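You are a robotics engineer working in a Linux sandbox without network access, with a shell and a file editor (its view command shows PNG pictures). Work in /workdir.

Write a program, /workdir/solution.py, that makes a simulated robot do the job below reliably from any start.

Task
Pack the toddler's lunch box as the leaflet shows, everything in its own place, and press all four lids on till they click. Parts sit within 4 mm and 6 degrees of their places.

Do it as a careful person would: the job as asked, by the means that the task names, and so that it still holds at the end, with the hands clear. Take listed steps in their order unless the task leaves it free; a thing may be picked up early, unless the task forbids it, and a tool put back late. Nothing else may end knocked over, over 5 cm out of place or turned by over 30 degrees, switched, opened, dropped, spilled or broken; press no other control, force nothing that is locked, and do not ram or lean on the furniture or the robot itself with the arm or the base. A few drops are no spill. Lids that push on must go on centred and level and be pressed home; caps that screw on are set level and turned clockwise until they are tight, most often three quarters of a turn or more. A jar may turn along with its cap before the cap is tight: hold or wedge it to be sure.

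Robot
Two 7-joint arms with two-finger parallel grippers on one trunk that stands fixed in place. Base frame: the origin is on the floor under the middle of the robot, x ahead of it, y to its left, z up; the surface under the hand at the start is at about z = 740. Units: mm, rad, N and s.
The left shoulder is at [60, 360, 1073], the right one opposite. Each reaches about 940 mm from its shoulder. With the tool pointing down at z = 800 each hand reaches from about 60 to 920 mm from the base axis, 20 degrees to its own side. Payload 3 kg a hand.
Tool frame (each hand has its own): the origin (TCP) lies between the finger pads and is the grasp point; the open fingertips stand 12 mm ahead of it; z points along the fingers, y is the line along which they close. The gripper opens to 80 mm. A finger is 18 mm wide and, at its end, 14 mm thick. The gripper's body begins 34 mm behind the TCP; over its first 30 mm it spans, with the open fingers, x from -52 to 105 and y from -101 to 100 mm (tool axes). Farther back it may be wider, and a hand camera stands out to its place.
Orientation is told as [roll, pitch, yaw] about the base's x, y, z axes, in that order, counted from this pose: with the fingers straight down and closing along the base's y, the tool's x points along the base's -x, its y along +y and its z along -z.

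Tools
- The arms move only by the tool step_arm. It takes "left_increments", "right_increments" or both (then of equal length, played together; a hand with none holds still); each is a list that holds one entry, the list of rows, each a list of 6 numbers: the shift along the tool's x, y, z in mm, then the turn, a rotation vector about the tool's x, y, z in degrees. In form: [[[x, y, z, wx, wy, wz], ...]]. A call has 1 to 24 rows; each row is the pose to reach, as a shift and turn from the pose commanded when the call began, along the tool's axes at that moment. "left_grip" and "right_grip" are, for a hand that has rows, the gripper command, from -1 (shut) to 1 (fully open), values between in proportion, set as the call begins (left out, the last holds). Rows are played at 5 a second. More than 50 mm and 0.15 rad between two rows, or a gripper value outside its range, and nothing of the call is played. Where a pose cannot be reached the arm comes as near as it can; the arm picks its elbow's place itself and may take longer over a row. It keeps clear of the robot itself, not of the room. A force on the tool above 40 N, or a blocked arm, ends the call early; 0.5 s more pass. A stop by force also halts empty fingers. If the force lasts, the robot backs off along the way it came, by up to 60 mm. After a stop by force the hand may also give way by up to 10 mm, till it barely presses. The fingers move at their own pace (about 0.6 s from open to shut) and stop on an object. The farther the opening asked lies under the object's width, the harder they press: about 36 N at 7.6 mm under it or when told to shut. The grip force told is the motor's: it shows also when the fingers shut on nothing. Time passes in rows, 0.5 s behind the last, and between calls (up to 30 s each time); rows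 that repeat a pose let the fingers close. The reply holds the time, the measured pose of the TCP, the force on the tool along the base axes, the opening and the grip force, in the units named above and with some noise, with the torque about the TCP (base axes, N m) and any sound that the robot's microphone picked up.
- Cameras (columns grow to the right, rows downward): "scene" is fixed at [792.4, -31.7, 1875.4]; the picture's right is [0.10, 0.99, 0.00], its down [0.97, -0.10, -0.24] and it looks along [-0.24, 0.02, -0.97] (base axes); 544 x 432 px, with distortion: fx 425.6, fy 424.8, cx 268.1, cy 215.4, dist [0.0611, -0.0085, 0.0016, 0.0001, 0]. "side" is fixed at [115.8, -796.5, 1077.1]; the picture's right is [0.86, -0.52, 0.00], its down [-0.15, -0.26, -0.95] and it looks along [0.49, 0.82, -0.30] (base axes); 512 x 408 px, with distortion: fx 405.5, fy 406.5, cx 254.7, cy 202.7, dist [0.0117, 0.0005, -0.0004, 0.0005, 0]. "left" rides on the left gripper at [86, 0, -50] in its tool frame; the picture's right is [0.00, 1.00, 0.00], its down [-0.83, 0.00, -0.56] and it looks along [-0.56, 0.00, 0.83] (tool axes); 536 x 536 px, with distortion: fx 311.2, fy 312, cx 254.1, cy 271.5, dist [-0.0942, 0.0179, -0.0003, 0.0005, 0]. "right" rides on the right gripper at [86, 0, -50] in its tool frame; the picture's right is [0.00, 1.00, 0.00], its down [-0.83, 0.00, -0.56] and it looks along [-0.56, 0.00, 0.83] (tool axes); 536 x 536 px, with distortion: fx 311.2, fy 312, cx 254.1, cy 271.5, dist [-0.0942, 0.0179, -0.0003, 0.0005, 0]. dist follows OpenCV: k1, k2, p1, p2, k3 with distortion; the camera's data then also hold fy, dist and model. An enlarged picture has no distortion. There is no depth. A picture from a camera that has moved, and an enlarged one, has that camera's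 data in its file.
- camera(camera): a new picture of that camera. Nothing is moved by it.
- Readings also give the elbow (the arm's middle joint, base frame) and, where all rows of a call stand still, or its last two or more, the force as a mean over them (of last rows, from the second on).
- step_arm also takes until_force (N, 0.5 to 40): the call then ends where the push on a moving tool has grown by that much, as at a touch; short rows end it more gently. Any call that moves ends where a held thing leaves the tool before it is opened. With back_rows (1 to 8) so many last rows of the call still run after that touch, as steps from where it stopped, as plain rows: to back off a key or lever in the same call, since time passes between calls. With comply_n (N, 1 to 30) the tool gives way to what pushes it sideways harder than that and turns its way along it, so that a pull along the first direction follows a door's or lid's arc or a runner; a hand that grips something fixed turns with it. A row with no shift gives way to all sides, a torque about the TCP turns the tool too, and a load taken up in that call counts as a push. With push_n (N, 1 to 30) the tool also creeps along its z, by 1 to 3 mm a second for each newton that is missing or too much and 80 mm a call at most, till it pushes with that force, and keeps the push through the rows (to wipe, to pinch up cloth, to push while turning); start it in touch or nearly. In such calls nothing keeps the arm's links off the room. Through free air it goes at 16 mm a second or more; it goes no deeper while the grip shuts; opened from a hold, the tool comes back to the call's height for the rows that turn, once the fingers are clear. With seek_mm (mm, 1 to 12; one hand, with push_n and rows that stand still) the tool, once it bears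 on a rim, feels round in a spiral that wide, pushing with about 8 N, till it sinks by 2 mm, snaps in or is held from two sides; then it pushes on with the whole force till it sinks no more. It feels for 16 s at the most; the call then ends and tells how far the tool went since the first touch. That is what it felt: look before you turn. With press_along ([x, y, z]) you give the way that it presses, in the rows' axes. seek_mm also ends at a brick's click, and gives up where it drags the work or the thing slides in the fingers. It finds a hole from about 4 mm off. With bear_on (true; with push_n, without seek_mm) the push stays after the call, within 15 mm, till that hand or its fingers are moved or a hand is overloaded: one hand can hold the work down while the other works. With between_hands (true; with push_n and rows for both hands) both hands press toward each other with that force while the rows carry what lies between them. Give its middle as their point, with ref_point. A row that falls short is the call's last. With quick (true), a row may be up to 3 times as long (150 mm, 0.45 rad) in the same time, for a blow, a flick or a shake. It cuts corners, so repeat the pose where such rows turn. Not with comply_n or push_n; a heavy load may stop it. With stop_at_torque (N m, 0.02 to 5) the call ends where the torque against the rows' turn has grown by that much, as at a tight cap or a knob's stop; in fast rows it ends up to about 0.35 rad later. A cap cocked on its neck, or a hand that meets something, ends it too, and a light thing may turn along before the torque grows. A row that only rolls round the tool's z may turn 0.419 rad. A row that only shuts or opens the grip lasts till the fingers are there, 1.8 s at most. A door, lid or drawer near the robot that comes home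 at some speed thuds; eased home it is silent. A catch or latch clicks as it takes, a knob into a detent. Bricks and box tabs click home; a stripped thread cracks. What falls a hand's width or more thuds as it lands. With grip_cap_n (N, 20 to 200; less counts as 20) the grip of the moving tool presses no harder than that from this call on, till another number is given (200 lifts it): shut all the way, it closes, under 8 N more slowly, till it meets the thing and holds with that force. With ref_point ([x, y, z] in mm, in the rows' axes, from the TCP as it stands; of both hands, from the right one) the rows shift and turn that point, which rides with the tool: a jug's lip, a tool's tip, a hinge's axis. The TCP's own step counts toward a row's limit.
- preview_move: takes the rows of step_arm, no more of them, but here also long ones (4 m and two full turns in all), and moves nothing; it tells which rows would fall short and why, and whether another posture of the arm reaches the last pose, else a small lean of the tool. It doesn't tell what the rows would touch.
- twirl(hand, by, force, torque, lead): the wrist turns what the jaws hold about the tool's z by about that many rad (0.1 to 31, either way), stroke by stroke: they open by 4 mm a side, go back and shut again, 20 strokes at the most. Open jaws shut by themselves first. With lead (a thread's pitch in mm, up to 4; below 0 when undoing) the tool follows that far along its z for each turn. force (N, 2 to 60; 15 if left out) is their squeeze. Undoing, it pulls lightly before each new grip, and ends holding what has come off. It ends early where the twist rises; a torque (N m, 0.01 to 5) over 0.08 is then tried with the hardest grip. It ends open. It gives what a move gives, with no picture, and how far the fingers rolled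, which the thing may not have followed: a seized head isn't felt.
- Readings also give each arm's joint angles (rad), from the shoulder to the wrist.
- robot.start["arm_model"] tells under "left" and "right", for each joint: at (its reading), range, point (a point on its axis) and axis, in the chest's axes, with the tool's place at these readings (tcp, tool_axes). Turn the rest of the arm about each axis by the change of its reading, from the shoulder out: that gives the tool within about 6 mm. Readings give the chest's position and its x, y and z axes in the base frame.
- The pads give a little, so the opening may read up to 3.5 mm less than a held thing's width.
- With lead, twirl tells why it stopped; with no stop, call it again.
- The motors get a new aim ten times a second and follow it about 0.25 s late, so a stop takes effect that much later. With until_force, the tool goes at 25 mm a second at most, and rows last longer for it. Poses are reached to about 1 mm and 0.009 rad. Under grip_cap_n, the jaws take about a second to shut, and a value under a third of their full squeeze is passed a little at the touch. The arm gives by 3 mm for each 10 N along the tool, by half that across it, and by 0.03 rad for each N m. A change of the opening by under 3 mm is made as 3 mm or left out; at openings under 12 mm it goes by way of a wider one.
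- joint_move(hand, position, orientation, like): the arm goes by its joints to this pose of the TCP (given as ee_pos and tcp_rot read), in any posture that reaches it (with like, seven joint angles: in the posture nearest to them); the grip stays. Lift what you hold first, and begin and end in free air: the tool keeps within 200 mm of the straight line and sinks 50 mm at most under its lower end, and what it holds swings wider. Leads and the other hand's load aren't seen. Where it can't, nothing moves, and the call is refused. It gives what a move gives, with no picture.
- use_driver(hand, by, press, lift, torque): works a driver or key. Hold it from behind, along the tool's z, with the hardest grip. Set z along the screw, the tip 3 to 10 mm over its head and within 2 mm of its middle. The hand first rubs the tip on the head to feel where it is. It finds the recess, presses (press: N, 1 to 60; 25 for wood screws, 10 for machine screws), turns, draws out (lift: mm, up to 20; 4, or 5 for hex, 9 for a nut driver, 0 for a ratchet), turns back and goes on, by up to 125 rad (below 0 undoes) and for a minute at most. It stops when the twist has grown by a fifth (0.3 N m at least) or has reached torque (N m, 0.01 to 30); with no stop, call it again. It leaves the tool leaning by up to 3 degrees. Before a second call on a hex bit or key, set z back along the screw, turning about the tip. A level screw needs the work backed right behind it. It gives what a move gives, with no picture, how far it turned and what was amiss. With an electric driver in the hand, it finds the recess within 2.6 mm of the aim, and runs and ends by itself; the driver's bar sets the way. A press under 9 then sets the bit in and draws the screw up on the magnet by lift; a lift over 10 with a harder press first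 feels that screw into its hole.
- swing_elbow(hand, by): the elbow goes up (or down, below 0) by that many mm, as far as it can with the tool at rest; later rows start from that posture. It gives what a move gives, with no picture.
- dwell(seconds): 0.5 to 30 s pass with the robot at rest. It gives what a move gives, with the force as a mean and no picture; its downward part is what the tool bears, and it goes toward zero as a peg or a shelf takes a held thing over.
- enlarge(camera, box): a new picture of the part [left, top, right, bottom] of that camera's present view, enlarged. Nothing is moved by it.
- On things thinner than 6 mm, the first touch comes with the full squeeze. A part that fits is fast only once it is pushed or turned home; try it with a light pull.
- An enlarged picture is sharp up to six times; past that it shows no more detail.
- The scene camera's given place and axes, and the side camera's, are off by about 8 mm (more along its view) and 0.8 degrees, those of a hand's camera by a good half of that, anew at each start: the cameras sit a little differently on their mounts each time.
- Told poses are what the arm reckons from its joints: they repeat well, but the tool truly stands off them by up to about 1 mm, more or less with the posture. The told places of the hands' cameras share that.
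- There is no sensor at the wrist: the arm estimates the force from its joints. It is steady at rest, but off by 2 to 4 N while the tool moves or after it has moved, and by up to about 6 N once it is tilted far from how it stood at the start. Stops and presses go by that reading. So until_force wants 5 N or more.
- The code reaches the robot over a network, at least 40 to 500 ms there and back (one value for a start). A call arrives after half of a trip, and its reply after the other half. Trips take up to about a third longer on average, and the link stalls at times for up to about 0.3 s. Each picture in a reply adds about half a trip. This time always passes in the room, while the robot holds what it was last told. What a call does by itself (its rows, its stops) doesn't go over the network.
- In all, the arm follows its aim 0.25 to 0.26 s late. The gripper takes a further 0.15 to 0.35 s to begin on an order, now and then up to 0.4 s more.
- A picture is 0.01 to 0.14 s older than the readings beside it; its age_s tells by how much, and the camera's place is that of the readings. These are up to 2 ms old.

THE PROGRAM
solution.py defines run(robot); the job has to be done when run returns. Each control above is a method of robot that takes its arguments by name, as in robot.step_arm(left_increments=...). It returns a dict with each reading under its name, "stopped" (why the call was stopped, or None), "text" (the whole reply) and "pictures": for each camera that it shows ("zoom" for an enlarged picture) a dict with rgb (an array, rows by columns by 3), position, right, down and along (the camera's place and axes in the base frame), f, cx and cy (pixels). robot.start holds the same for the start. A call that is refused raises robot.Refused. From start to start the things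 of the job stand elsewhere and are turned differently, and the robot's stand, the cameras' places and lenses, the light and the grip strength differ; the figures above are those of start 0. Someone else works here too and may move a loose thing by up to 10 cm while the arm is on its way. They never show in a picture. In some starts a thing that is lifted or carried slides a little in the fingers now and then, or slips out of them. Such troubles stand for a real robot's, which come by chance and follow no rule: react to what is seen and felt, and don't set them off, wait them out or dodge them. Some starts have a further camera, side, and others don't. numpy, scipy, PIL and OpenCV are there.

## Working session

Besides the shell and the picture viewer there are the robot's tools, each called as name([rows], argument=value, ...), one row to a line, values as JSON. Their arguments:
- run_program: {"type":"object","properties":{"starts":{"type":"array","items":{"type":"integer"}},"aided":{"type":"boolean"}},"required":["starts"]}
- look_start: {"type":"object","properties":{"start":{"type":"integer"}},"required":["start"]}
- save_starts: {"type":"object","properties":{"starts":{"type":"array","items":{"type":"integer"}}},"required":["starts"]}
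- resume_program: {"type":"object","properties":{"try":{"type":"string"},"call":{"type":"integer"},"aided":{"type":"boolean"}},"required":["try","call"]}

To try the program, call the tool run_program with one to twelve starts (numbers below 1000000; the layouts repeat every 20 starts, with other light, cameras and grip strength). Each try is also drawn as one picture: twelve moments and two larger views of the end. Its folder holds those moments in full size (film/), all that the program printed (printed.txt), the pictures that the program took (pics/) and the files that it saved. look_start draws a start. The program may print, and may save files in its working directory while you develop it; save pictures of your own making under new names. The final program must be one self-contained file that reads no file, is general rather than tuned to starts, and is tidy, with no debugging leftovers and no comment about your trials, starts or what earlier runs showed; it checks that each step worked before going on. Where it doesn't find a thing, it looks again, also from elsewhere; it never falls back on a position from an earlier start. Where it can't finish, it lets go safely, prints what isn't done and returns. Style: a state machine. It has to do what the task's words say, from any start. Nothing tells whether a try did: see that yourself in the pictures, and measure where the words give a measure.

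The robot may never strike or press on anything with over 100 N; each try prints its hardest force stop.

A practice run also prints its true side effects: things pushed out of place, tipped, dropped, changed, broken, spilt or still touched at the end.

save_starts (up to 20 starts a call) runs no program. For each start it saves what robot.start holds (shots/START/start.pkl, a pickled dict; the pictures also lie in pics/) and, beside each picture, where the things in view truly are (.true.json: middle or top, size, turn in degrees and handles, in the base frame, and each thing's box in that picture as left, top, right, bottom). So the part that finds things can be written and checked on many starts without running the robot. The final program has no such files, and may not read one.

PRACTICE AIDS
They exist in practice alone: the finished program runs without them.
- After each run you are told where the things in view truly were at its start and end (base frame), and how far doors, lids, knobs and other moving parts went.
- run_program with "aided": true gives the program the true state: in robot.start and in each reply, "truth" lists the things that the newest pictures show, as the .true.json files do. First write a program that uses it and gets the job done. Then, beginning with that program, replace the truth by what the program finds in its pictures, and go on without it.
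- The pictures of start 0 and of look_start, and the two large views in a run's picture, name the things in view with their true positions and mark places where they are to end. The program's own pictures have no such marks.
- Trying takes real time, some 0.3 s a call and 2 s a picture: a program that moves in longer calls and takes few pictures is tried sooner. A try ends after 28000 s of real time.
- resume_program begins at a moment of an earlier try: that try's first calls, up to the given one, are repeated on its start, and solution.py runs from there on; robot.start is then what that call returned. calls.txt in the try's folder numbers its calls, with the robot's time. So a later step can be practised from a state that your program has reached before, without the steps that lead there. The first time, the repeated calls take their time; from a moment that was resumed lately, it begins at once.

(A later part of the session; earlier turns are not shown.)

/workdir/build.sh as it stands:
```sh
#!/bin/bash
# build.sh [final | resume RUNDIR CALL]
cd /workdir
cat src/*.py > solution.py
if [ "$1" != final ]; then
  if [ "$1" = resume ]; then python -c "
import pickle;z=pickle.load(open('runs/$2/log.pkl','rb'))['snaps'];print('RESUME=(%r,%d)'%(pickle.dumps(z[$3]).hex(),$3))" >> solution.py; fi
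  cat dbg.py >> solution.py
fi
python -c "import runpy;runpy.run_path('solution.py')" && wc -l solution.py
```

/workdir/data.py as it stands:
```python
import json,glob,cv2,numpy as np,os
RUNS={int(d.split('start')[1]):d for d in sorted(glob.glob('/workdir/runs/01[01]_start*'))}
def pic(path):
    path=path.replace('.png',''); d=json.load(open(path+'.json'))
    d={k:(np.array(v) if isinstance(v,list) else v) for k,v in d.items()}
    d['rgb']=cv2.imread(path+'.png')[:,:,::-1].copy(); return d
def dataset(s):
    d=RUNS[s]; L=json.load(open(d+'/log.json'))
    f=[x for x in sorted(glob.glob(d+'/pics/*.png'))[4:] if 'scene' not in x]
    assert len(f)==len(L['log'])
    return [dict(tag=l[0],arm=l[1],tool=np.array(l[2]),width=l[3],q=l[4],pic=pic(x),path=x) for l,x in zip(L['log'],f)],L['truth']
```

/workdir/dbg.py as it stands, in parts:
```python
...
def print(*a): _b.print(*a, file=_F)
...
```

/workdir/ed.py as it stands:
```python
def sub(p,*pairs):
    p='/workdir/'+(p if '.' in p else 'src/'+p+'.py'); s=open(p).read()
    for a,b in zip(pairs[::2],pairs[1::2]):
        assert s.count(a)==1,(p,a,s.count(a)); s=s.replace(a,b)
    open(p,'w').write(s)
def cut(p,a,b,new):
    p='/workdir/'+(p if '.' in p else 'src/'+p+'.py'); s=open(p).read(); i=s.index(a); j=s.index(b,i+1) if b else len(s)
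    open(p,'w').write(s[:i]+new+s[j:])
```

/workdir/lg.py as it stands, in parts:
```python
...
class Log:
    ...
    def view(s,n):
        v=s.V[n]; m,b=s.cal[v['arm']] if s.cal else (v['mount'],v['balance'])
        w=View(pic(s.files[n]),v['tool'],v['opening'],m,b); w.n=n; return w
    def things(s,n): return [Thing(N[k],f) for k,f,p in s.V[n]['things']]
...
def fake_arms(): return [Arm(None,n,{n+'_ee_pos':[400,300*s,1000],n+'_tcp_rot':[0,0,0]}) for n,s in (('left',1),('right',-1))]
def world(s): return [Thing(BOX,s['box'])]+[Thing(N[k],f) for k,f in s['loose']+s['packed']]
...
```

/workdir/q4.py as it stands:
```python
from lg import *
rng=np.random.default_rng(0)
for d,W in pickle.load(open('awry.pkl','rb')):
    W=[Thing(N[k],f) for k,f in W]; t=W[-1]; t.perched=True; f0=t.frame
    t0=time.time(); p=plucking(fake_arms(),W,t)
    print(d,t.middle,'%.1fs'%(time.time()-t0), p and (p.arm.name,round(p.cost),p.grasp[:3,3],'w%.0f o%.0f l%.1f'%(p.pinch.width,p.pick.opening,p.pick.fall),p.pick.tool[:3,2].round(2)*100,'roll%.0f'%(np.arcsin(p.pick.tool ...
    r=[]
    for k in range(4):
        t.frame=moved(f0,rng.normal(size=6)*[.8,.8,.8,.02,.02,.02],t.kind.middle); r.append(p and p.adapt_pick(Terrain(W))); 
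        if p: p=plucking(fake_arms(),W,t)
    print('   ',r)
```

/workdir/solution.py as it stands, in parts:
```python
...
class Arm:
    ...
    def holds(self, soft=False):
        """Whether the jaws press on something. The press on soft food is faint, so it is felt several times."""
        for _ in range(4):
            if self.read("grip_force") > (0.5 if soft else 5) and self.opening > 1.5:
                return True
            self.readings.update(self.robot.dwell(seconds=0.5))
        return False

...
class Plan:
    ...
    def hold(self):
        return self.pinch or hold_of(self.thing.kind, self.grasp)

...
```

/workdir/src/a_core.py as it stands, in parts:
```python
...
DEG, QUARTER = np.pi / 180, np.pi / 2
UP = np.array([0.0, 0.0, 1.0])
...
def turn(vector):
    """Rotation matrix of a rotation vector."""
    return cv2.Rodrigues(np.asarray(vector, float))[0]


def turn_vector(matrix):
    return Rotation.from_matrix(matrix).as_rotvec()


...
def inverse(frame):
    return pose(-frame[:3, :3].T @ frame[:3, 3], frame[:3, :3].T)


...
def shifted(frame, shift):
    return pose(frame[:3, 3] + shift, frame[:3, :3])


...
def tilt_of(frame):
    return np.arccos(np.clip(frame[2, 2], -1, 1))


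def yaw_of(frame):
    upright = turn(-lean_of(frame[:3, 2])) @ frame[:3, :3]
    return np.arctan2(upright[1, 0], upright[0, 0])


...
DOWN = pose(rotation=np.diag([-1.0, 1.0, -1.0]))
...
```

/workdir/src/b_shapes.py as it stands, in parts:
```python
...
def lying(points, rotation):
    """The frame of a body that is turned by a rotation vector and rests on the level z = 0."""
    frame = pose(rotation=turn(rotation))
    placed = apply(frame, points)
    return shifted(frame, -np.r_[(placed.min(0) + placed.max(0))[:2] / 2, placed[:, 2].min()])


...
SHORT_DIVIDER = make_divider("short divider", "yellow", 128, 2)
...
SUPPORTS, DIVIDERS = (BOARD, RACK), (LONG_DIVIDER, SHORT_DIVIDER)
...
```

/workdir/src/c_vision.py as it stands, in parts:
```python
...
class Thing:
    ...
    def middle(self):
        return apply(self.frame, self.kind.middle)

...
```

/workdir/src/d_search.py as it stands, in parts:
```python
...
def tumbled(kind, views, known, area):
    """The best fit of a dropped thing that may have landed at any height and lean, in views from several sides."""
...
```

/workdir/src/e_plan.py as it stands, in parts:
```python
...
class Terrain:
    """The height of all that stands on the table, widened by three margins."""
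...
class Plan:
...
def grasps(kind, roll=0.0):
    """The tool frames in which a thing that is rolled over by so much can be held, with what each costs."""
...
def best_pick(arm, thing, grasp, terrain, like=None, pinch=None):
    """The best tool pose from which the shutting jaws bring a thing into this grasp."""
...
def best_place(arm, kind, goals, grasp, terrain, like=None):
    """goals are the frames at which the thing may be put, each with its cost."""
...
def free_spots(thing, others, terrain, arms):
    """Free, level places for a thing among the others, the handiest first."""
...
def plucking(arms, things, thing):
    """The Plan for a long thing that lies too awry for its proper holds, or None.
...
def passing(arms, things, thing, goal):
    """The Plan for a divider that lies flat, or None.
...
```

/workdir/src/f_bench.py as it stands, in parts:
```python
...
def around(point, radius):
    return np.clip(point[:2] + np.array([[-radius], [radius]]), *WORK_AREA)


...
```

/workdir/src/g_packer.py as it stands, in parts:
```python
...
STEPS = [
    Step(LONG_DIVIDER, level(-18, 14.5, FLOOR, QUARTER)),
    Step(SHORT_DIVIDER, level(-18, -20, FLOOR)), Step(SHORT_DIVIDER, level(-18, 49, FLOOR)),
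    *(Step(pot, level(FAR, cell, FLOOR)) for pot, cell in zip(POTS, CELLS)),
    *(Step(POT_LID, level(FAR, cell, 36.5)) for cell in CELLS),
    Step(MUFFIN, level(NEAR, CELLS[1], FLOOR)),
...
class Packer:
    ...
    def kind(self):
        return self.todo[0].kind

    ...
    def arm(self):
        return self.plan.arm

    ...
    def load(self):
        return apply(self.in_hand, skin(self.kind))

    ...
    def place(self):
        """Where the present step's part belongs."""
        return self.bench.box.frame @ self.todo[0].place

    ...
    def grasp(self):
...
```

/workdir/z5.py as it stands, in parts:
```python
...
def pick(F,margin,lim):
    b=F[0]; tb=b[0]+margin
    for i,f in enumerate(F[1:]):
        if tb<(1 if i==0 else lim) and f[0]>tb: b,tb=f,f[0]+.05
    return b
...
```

View /workdir/a.png

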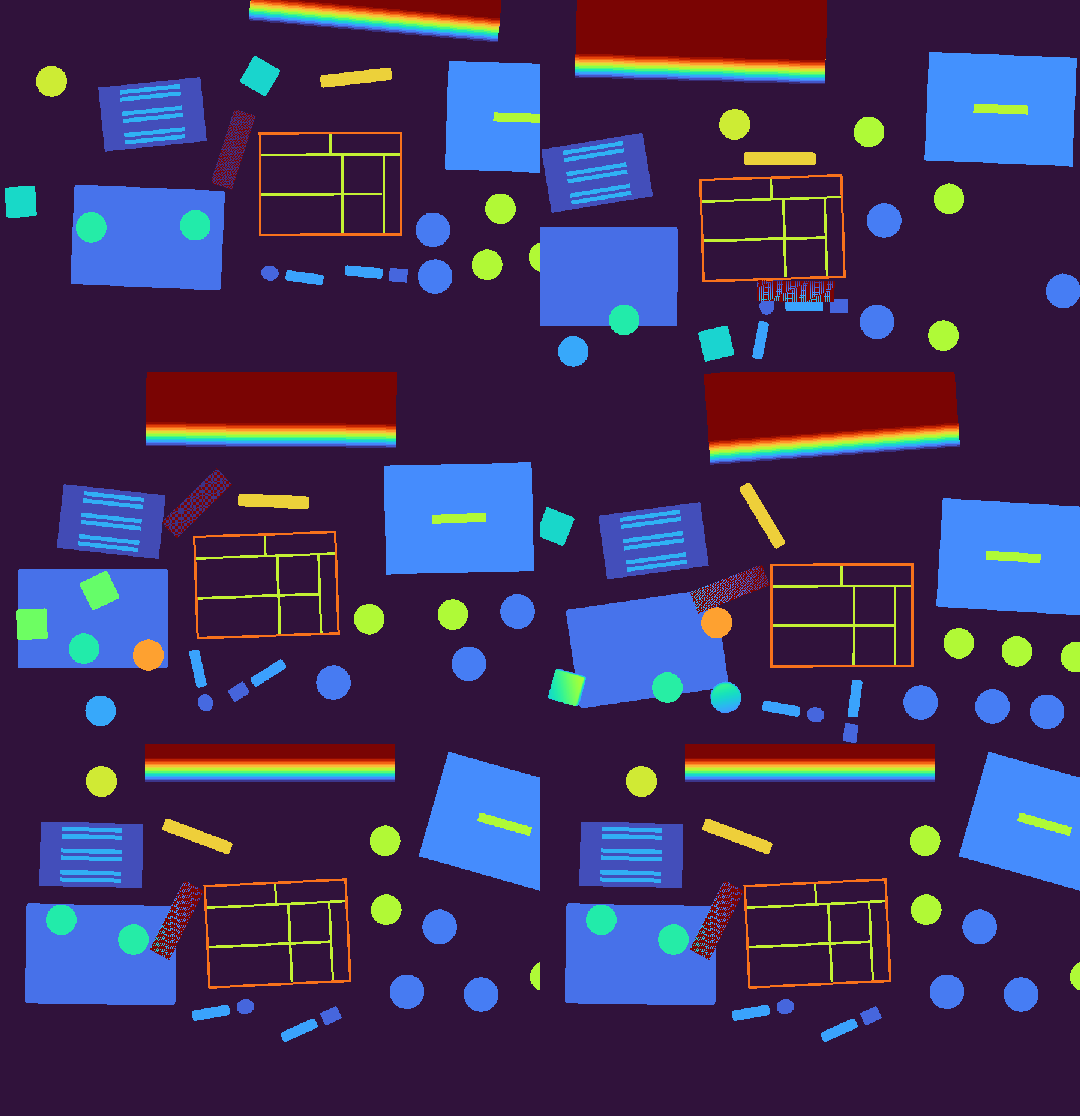

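```bash
cd /workdir; python - <<'E'
from ed import sub
sub('e_plan','''def clearing(arms, things, thing, ground):''','''def handy(arms, thing, terrain, lean=25 * DEG):
    """Whether a hand that leans by less than this can take a thing with ease."""
    return any(best_pick(arm, thing, grasp, terrain).cost < 25 for arm in arms for grasp, _ in grasps(thing.kind, thing.roll)
               if tilt_of(thing.straightened @ grasp @ DOWN) < lean)


def clearing(arms, things, thing, ground):''')
sub('e_plan','''    plain = [grasp for grasp, _ in grasps(kind, thing.roll)
             if tilt_of(thing.straightened @ grasp @ DOWN) < (1 if on_edge else 25) * DEG]
''','')
sub('e_plan','''                and any(best_pick(arm, Thing(kind, way[-2]), grasp, terrain).cost < 25 for arm, grasp in product(arms, plain))):''',
'''                and handy(arms, Thing(kind, way[-2]), terrain, (1 if on_edge else 25) * DEG)):''')
sub('e_plan','''    goals = [(spot @ leaning, 0.0) for spot in free_spots(thing, others, without, arms)]
''','''    flat = lying(kind.points, (thing.roll, 0, 0))
    goals = [(spot @ leaning, 60.0 * (not handy(arms, Thing(kind, spot @ flat), without)))
             for spot in free_spots(thing, others, without, arms)]
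''')
E
cat > q6.py <<'E'
from lg import *
L=Log('075_start356'); W=world(L.snaps[132]); t=[x for x in W if x.kind is SHORT_DIVIDER and x.overturned][0]; t.perched=True
t0=time.time(); p=plucking(fake_arms(),W,t); print(p.spot[:3,3],p.place.cost,p.place.fall,time.time()-t0)
o=[x for x in W if x is not t]; goal=W[0].frame@STEPS[2].place
t.frame=Thing(t.kind,p.spot).straightened; t.frame=shifted(t.frame,UP*(741.7-t.middle[2])); q=passing(fake_arms(),o+[t],t,goal); print(q and q.cost)
import pickle
D=pickle.load(open('divcases.pkl','rb')); print(type(D),len(D), D[0] if isinstance(D,list) else 0)
E
python q6.py | cut -c1-600; python q4.py | cut -c1-200; grep -h SEEK runs/*/dbg.txt | wc -l
```

```text
[792.7 132.7 766.5] 90.00474936917598 24.36395170719925 3.2769999504089355
None
<class 'dict'> 25 0
068_start336 [709.4 104.5 783.5] 1.7s ('left', 11, array([45. ,  0. ,  8.7]), 'w24 o43 l0.0', array([   1.,  -10., -100.]), 'roll1', 'rel0')
    [np.True_, np.True_, np.True_, np.True_]
068_start331 [ 674.4 -189.6  797.1] 4.1s ('right', 9, array([ 1.9,  0. , 22.8]), 'w50 o69 l3.1', array([  -6.,    4., -100.]), 'roll2', 'rel-60')
    [np.True_, np.True_, np.True_, np.True_]
068_start337 [ 587.  -150.5  797.9] 4.1s ('left', 11, array([-25.1,  -0. ,  22.8]), 'w50 o69 l0.0', array([   2.,   -7., -100.]), 'roll-4', 'rel-60')
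    [np.True_, np.True_, np.True_, np.True_]
071_start344 [637.8 -97.9 798.1] 3.0s ('right', 42, array([ 1.9,  0. , 45.6]), 'w20 o34 l0.0', array([ 10.,  41., -91.]), 'roll24', 'rel-6')
    [np.True_, np.True_, np.True_, np.True_]
071_start347 [682.1  90.9 791.6] 2.1s ('left', 36, array([9. , 0. , 7.8]), 'w22 o36 l8.7', array([  7., -70., -71.]), 'roll3', 'rel-30')
    [np.True_, np.True_, np.False_, np.True_]
071_start349 [573.9 -34.5 793.6] 2.4s ('left', 12, array([0. , 0. , 7.8]), 'w22 o41 l8.2', array([  -1.,    2., -100.]), 'roll-0', 'rel-36')
    [np.True_, np.True_, np.True_, np.True_]
071_start348 [587.8  10.9 789.6] 2.8s ('left', 18, array([ 1.9,  0. , 22.8]), 'w50 o69 l7.1', array([-14., -14., -98.]), 'roll-9', 'rel-66')
    [np.True_, np.True_, np.True_, np.True_]
249
```

```bash
cd /workdir; python - <<'E'
import glob,re,numpy as np
rows=[]
for f in sorted(glob.glob('runs/0[4-7]*/dbg.txt')):
    kind=''
    for l in open(f):
        if l.startswith('FIND'): kind=l[5:].split(' #')[0]
        if 'SEEK' in l and 'divider' in kind:
            for m in re.finditer(r"array\(\[(.*?)\]\), 's(\S+)', (\S+), 'err\[(.*?)\]",l):
                e=np.linalg.norm(np.array(m[4].split(),float)); rows.append((kind[0],float(m[2]),round(e),f.split('/')[1]))
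for k in 'ls':
    print(k,'good',sorted(r[1] for r in rows if r[0]==k and r[2]<6)[:30]); print(k,'bad',sorted({(r[1],r[2],r[3]) for r in rows if r[0]==k and r[2]>=6}))
E
```

```text
l good [0.48, 0.66, 0.66, 0.69, 0.71, 0.73, 0.76, 0.76, 0.77, 0.79, 0.8, 0.81, 0.81, 0.82, 0.83, 0.84, 0.84, 0.86, 0.89, 0.89, 0.9, 0.9, 0.91, 0.92, 0.92, 0.93, 0.94, 0.95, 0.95, 0.95]
l bad []
s good [0.71, 0.72, 0.73, 0.73, 0.74, 0.74, 0.77, 0.77, 0.77, 0.77, 0.77, 0.77, 0.78, 0.78, 0.78, 0.83, 0.83, 0.83, 0.84, 0.85, 0.87, 0.87, 0.87, 0.87, 0.88, 0.88, 0.88, 0.89, 0.9, 0.9]
s bad [(0.41, 26, '075_start353'), (0.44, 64, '053_start178'), (0.45, 20, '075_start355'), (0.46, 23, '075_start351'), (0.72, 21, '075_start355'), (0.8, 6, '052_start170'), (0.91, 8, '075_start355'), (0.91, 99, '075_start355'), (0.91, 216, '075_start355'), (0.94, 137, '053_start178'), (0.98, 6, '075_start359'), (0.98, 257, '075_start353')]
```

```bash
cd /workdir; cat >> q6.py <<'E'
W=world(L.snaps[132]); t=[x for x in W if x.kind is SHORT_DIVIDER and x.overturned][0]; o=[x for x in W if x is not t]; T=Terrain(o)
flat=lying(t.kind.points,(t.roll,0,0)); print(p.grasp, p.pinch)
leaning = lying(t.kind.points, turn_vector(turn((0, 0, -np.arctan2(*t.frame[1::-1, 0]))) @ t.frame[:3, :3]))
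for s in free_spots(t,o,T,fake_arms()):
    b=best_place(p.arm,t.kind,[(s@leaning,0)],p.grasp,T)
    print(s[:3,3],round(yaw_of(s)/DEG),handy(fake_arms(),Thing(t.kind,s@flat),T),round(b.cost,1),round(b.fall,1))
E
python q6.py | cut -c1-200 | tail -50
```

```text
[792.7 132.7 766.5] 90.00474936917598 24.36395170719925 3.6126086711883545
None
<class 'dict'> 25 0
[[-1.   0.   0.3 42. ]
 [-0.3 -0.1 -1.   0.9]
 [ 0.  -1.   0.1 18. ]
 [ 0.   0.   0.   1. ]] Hold(height=0, width=np.float64(35.980486620812854), squeeze=0, offsets=(0,), rolls=(0,), skews=(0,), spare=np.float64(10.981915636122636), soft=False, thin=False, bite=1.6)
[ 520. -240.  740.] 0 True inf 0.0
[ 520. -240.  740.] 45 True inf 0.0
[ 520. -240.  740.] 135 True inf 0.0
[ 520. -240.  740.] 180 True inf 0.0
[ 520. -240.  740.] -135 True inf 0.0
[ 520. -240.  740.] -45 True inf 0.0
[780. 120. 740.] 45 False 47.5 40.2
[780. 120. 740.] 135 False inf 0.0
[780. 120. 740.] -135 False 69.5 61.9
[780. 120. 740.] -45 False 30.0 24.4
[ 780. -140.  740.] 0 False inf 0.0
[ 780. -140.  740.] 45 False inf 0.0
[ 780. -140.  740.] 180 False inf 0.0
[ 780. -140.  740.] -135 False inf 0.0
```

```bash
cd /workdir; python - <<'E'
from ed import sub
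sub('e_plan','''        plans.append(Plan(pick.cost + arm.handicap + 0.2 * abs(grasp[0, 3]), arm, thing, grasp, pick, None, pinch=pinch))
    for plan in sorted((plan for plan in plans if plan.cost < np.inf and goals), key=lambda plan: plan.cost):
        plan.place = best_place(plan.arm, kind, goals, plan.grasp, without)
        if plan.place.cost < np.inf:
            return replace(plan, spot=plan.place.tool @ inverse(plan.grasp))
    return None
''','''        if pick.cost < np.inf and goals:
            place = best_place(arm, kind, goals, grasp, without)
            cost = arm.handicap + pick.cost + 0.5 * place.cost + 0.2 * abs(grasp[0, 3])
            plans.append(Plan(cost, arm, thing, grasp, pick, place, place.tool @ inverse(grasp), pinch=pinch))
    return min((plan for plan in plans if plan.cost < np.inf), key=lambda plan: plan.cost, default=None)
''')
sub('d_search','''                    and all(np.linalg.norm(found.middle - thing.middle) > 10 for thing in alike)):''',
'''                    and all(np.linalg.norm(found.middle - thing.middle) > apart(found) for thing in alike)):''')
sub('d_search','''    alike = [thing for thing in known if thing.kind.colour''','''    def apart(found):       # a poor fit right beside another divider has only found that one's edges
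        return 35 if kind in DIVIDERS and found.score < 0.8 else 10

    alike = [thing for thing in known if thing.kind.colour''')
E
python q6.py | cut -c1-200 | head -2;  python q4.py | cut -c1-200
cat > q7.py <<'E'
from lg import *
for d,n in (('075_start351',153),('075_start355',166),('075_start353',246)):
    L=Log(d); ns=[m for m,v in L.V.items() if v['state']=='seek_dropped' and m<=n][-3:]; V=[L.view(m) for m in ns]
    t=tumbled(SHORT_DIVIDER,V,L.things(ns[-1]),around(L.things(ns[-1])[0].middle,200)); print(d,t.middle,t.score,t.seen,[x.middle for x in L.things(ns[-1]) if x.kind is SHORT_DIVIDER])
E
python q7.py
```

```text
[792.7 132.7 766.5] 90.00474936917598 24.36395170719925 3.6176774501800537
None
068_start336 [709.4 104.5 783.5] 3.2s ('left', 12, array([45. ,  0. ,  8.7]), 'w24 o43 l0.0', array([   1.,  -10., -100.]), 'roll1', 'rel0')
    [np.True_, np.True_, np.True_, np.True_]
068_start331 [ 674.4 -189.6  797.1] 11.9s ('right', 9, array([ 1.9,  0. , 22.8]), 'w50 o69 l3.1', array([  -6.,    4., -100.]), 'roll2', 'rel-60')
    [np.True_, np.True_, np.True_, np.True_]
068_start337 [ 587.  -150.5  797.9] 7.5s ('left', 12, array([-25.1,  -0. ,  22.8]), 'w50 o69 l0.0', array([   2.,   -7., -100.]), 'roll-4', 'rel-60')
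    [np.True_, np.True_, np.True_, np.True_]
071_start344 [637.8 -97.9 798.1] 4.3s ('left', 47, array([ 1.9,  0. , 45.6]), 'w20 o34 l0.0', array([ 10.,  41., -91.]), 'roll24', 'rel-6')
    [np.True_, np.True_, np.True_, np.True_]
071_start347 [682.1  90.9 791.6] 1.9s ('left', 51, array([9. , 0. , 7.8]), 'w22 o31 l9.8', array([  2.,  51., -86.]), 'roll3', 'rel-30')
    [np.False_, np.True_, np.False_, np.True_]
071_start349 [573.9 -34.5 793.6] 3.3s ('left', 14, array([0. , 0. , 7.8]), 'w22 o41 l8.2', array([  -1.,    2., -100.]), 'roll-0', 'rel-36')
    [np.True_, np.True_, np.True_, np.True_]
071_start348 [587.8  10.9 789.6] 4.2s ('left', 20, array([ 1.9,  0. , 22.8]), 'w50 o69 l7.1', array([-14., -14., -98.]), 'roll-9', 'rel-66')
    [np.True_, np.True_, np.True_, np.True_]
075_start351 [ 653.8 -166.4  767.5] 0.15681648864375272 131 [array([ 634.9, -112.5,  762. ])]
075_start355 [ 582.2 -154.4  769.5] 0.8088320742913142 54 [array([ 588.3, -151.7,  762. ])]
075_start353 [640.2 138.  792.4] 0.2538901881339985 74 [array([667.3, -21. , 762. ])]
```

```bash
cd /workdir; python - <<'E'
from ed import sub
sub('d_search','''    def apart(found):       # a poor fit right beside another divider has only found that one's edges
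        return 35 if kind in DIVIDERS and found.score < 0.8 else 10
''','''    def apart(found):       # right beside another divider, a poor or upright fit has only found that one's edges
        return 30 if kind in DIVIDERS and (found.score < 0.7 or not found.overturned) else 10
''')
E
python q7.py; grep -v 'relocate\|follow_box\|close_in\|load_in\|calibrate\|mounts' runs/075_start355/dbg.txt | cut -c1-250 | sed -n 50,80p
```

```text
075_start351 [631.8 -99.1 789.8] 0.490490864811099 234 [array([ 634.9, -112.5,  762. ])]
075_start355 [ 532.  -138.4  797.2] 0.369671628318727 125 [array([ 588.3, -151.7,  762. ])]
075_start353 [640.2 138.  792.4] 0.2538901881339985 74 [array([667.3, -21. , 762. ])]
FIND short divider #177 t395 cpu52 j3 0.2 0.5
  plan right c84 at[ 586.4 -174.   775.1] pick t14 c39 o50 l3.5 g(-52,p90) place z977 fall0 VIA [460.   0. 960.] 
short divider: the jaws did not get hold of it
RECOVER short divider #190 t419 cpu52 j3 0.2 0.3
FIND short divider #192 t423 cpu53 j3 0.2 0.4
  plan right c84 at[ 586.4 -174.7  775.1] pick t14 c39 o50 l3.5 g(-52,p90) place z977 fall0 VIA [460.   0. 960.] 
     #199 r [ 534.3 -183.1  784.3] F[-0.6  0.6 -0.6] w50.2/0.1 row 4 (right hand): the force on the tool changed by as much as  
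short divider: the jaws did not get hold of it
RECOVER short divider #204 t439 cpu53 j3 0.2 0.4
FIND short divider #206 t442 cpu53 j3 0.2 0.4
  plan right c82 at[ 586.5 -179.3  775.1] pick t17 c37 o50 l5.7 g(-52,p90) place z977 fall0 VIA [460.   0. 960.] 
  plan right c39 at[ 586.5 -182.4  775. ] pick t14 c30 o50 l8.6 g(42,p84) place z761 fall13 VIA [516.9  40.  754.3] PINCH
    grasp #215 w3.8/35.0
     #221 r [502.5  81.6 821.3] F[-0.1  0.2 -1.8] w3.1/35.3 row 8 (right hand): the force on the tool changed by as much as  
    lower #221 d[ 0.3 -0.8 60.1] w3.1/35.3
short divider: it has been laid aside
  SEEK [(array([495.5,  37.4, 784.7]), 's0.77', True, 'err[-1.5  0.4 -0.3] y0.5 t8/8'), (array([ 586.3, -158.5,  762. ]), 's0.91', True, 'err[  89.3 -195.5  -23. ] y-88.8 t0/8')] find
FIND short divider #229 t489 cpu61 j3 0.2 0.7
  plan right c4 at[495.5  37.4 784.7] pick t7 c2 o25 l0.0 g(-19,p0) place z774 fall0  
    review rice cake v231 s0.23 n170 d[-1.2  3.4  0. ] a8.7 err[-1.2  2.  -0. ] y0.0 t0/0
    review sandwich v231 s0.11 n144 d[-1.1  1.5  0. ] a0.4 err[-1.4 -0.2  0.2] y-1.4 t0/0
    grasp #236 w3.4/34.5
short divider: emulated drop 1.00 at [565.5 -89.5 862.5]
RECOVER short divider #240 t512 cpu62 j3 0.2 0.0
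    seek_dropped short divider v250 s0.98 n246 d[-0.3 -0.  -0.2] a0.1 err[-1.6  0.1 -0.3] y0.3 t90/90
  SEEK [(array([582.4, -61.9, 741.7]), 's0.98', np.False_, 'err[-1.6  0.1 -0.3] y0.3 t90/90'), (array([ 586.3, -158.5,  762. ]), 's0.91', True, 'err[  2.3 -96.5  20. ] y-9.8 t0/90')] find
FIND short divider #250 t529 cpu63 j3 0.2 0.4
short divider: there is none that a hand can take
RECOVER short divider #250 t529 cpu68 j3 0.2 0.4
FIND short divider #250 t529 cpu68 j3 0.2 0.4
    seek_dropped short divider v257 s0.98 n246 d[-0.1  0.1  0.1] a0.0 err[-1.5  0.3 -0.3] y0.3 t90/90
```

```bash
cd /workdir; python - <<'E'
from ed import sub
sub('d_search','''    def apart(found):       # right beside another divider, a poor or upright fit has only found that one's edges
        return 30 if kind in DIVIDERS and (found.score < 0.7 or not found.overturned) else 10
''','''    def apart(found):       # beside another divider, a poor or upright fit has only found that one's edges
        return 10 if kind not in DIVIDERS else 80 if found.score < 0.65 else 10 if found.overturned else 30
''')
sub('g_packer','''        if not (hold.soft or arm.holds()) or arm.opening > 1.1 * hold.width + 1.5:''','''        if not ((hold.soft or arm.holds()) and 0.3 * hold.width < arm.opening < 1.1 * hold.width + 1.5):''')
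E
python q7.py; ./build.sh; cat hk_div2.txt >> solution.py
```

```text
075_start351 [ 0.  0. 18.] 0.0 0 [array([ 634.9, -112.5,  762. ])]
075_start355 [ 498.3 -171.1  769.6] 0.0835695561939193 136 [array([ 588.3, -151.7,  762. ])]
075_start353 [640.2 138.  792.4] 0.2538901881339985 74 [array([667.3, -21. , 762. ])]
2389 solution.py
```

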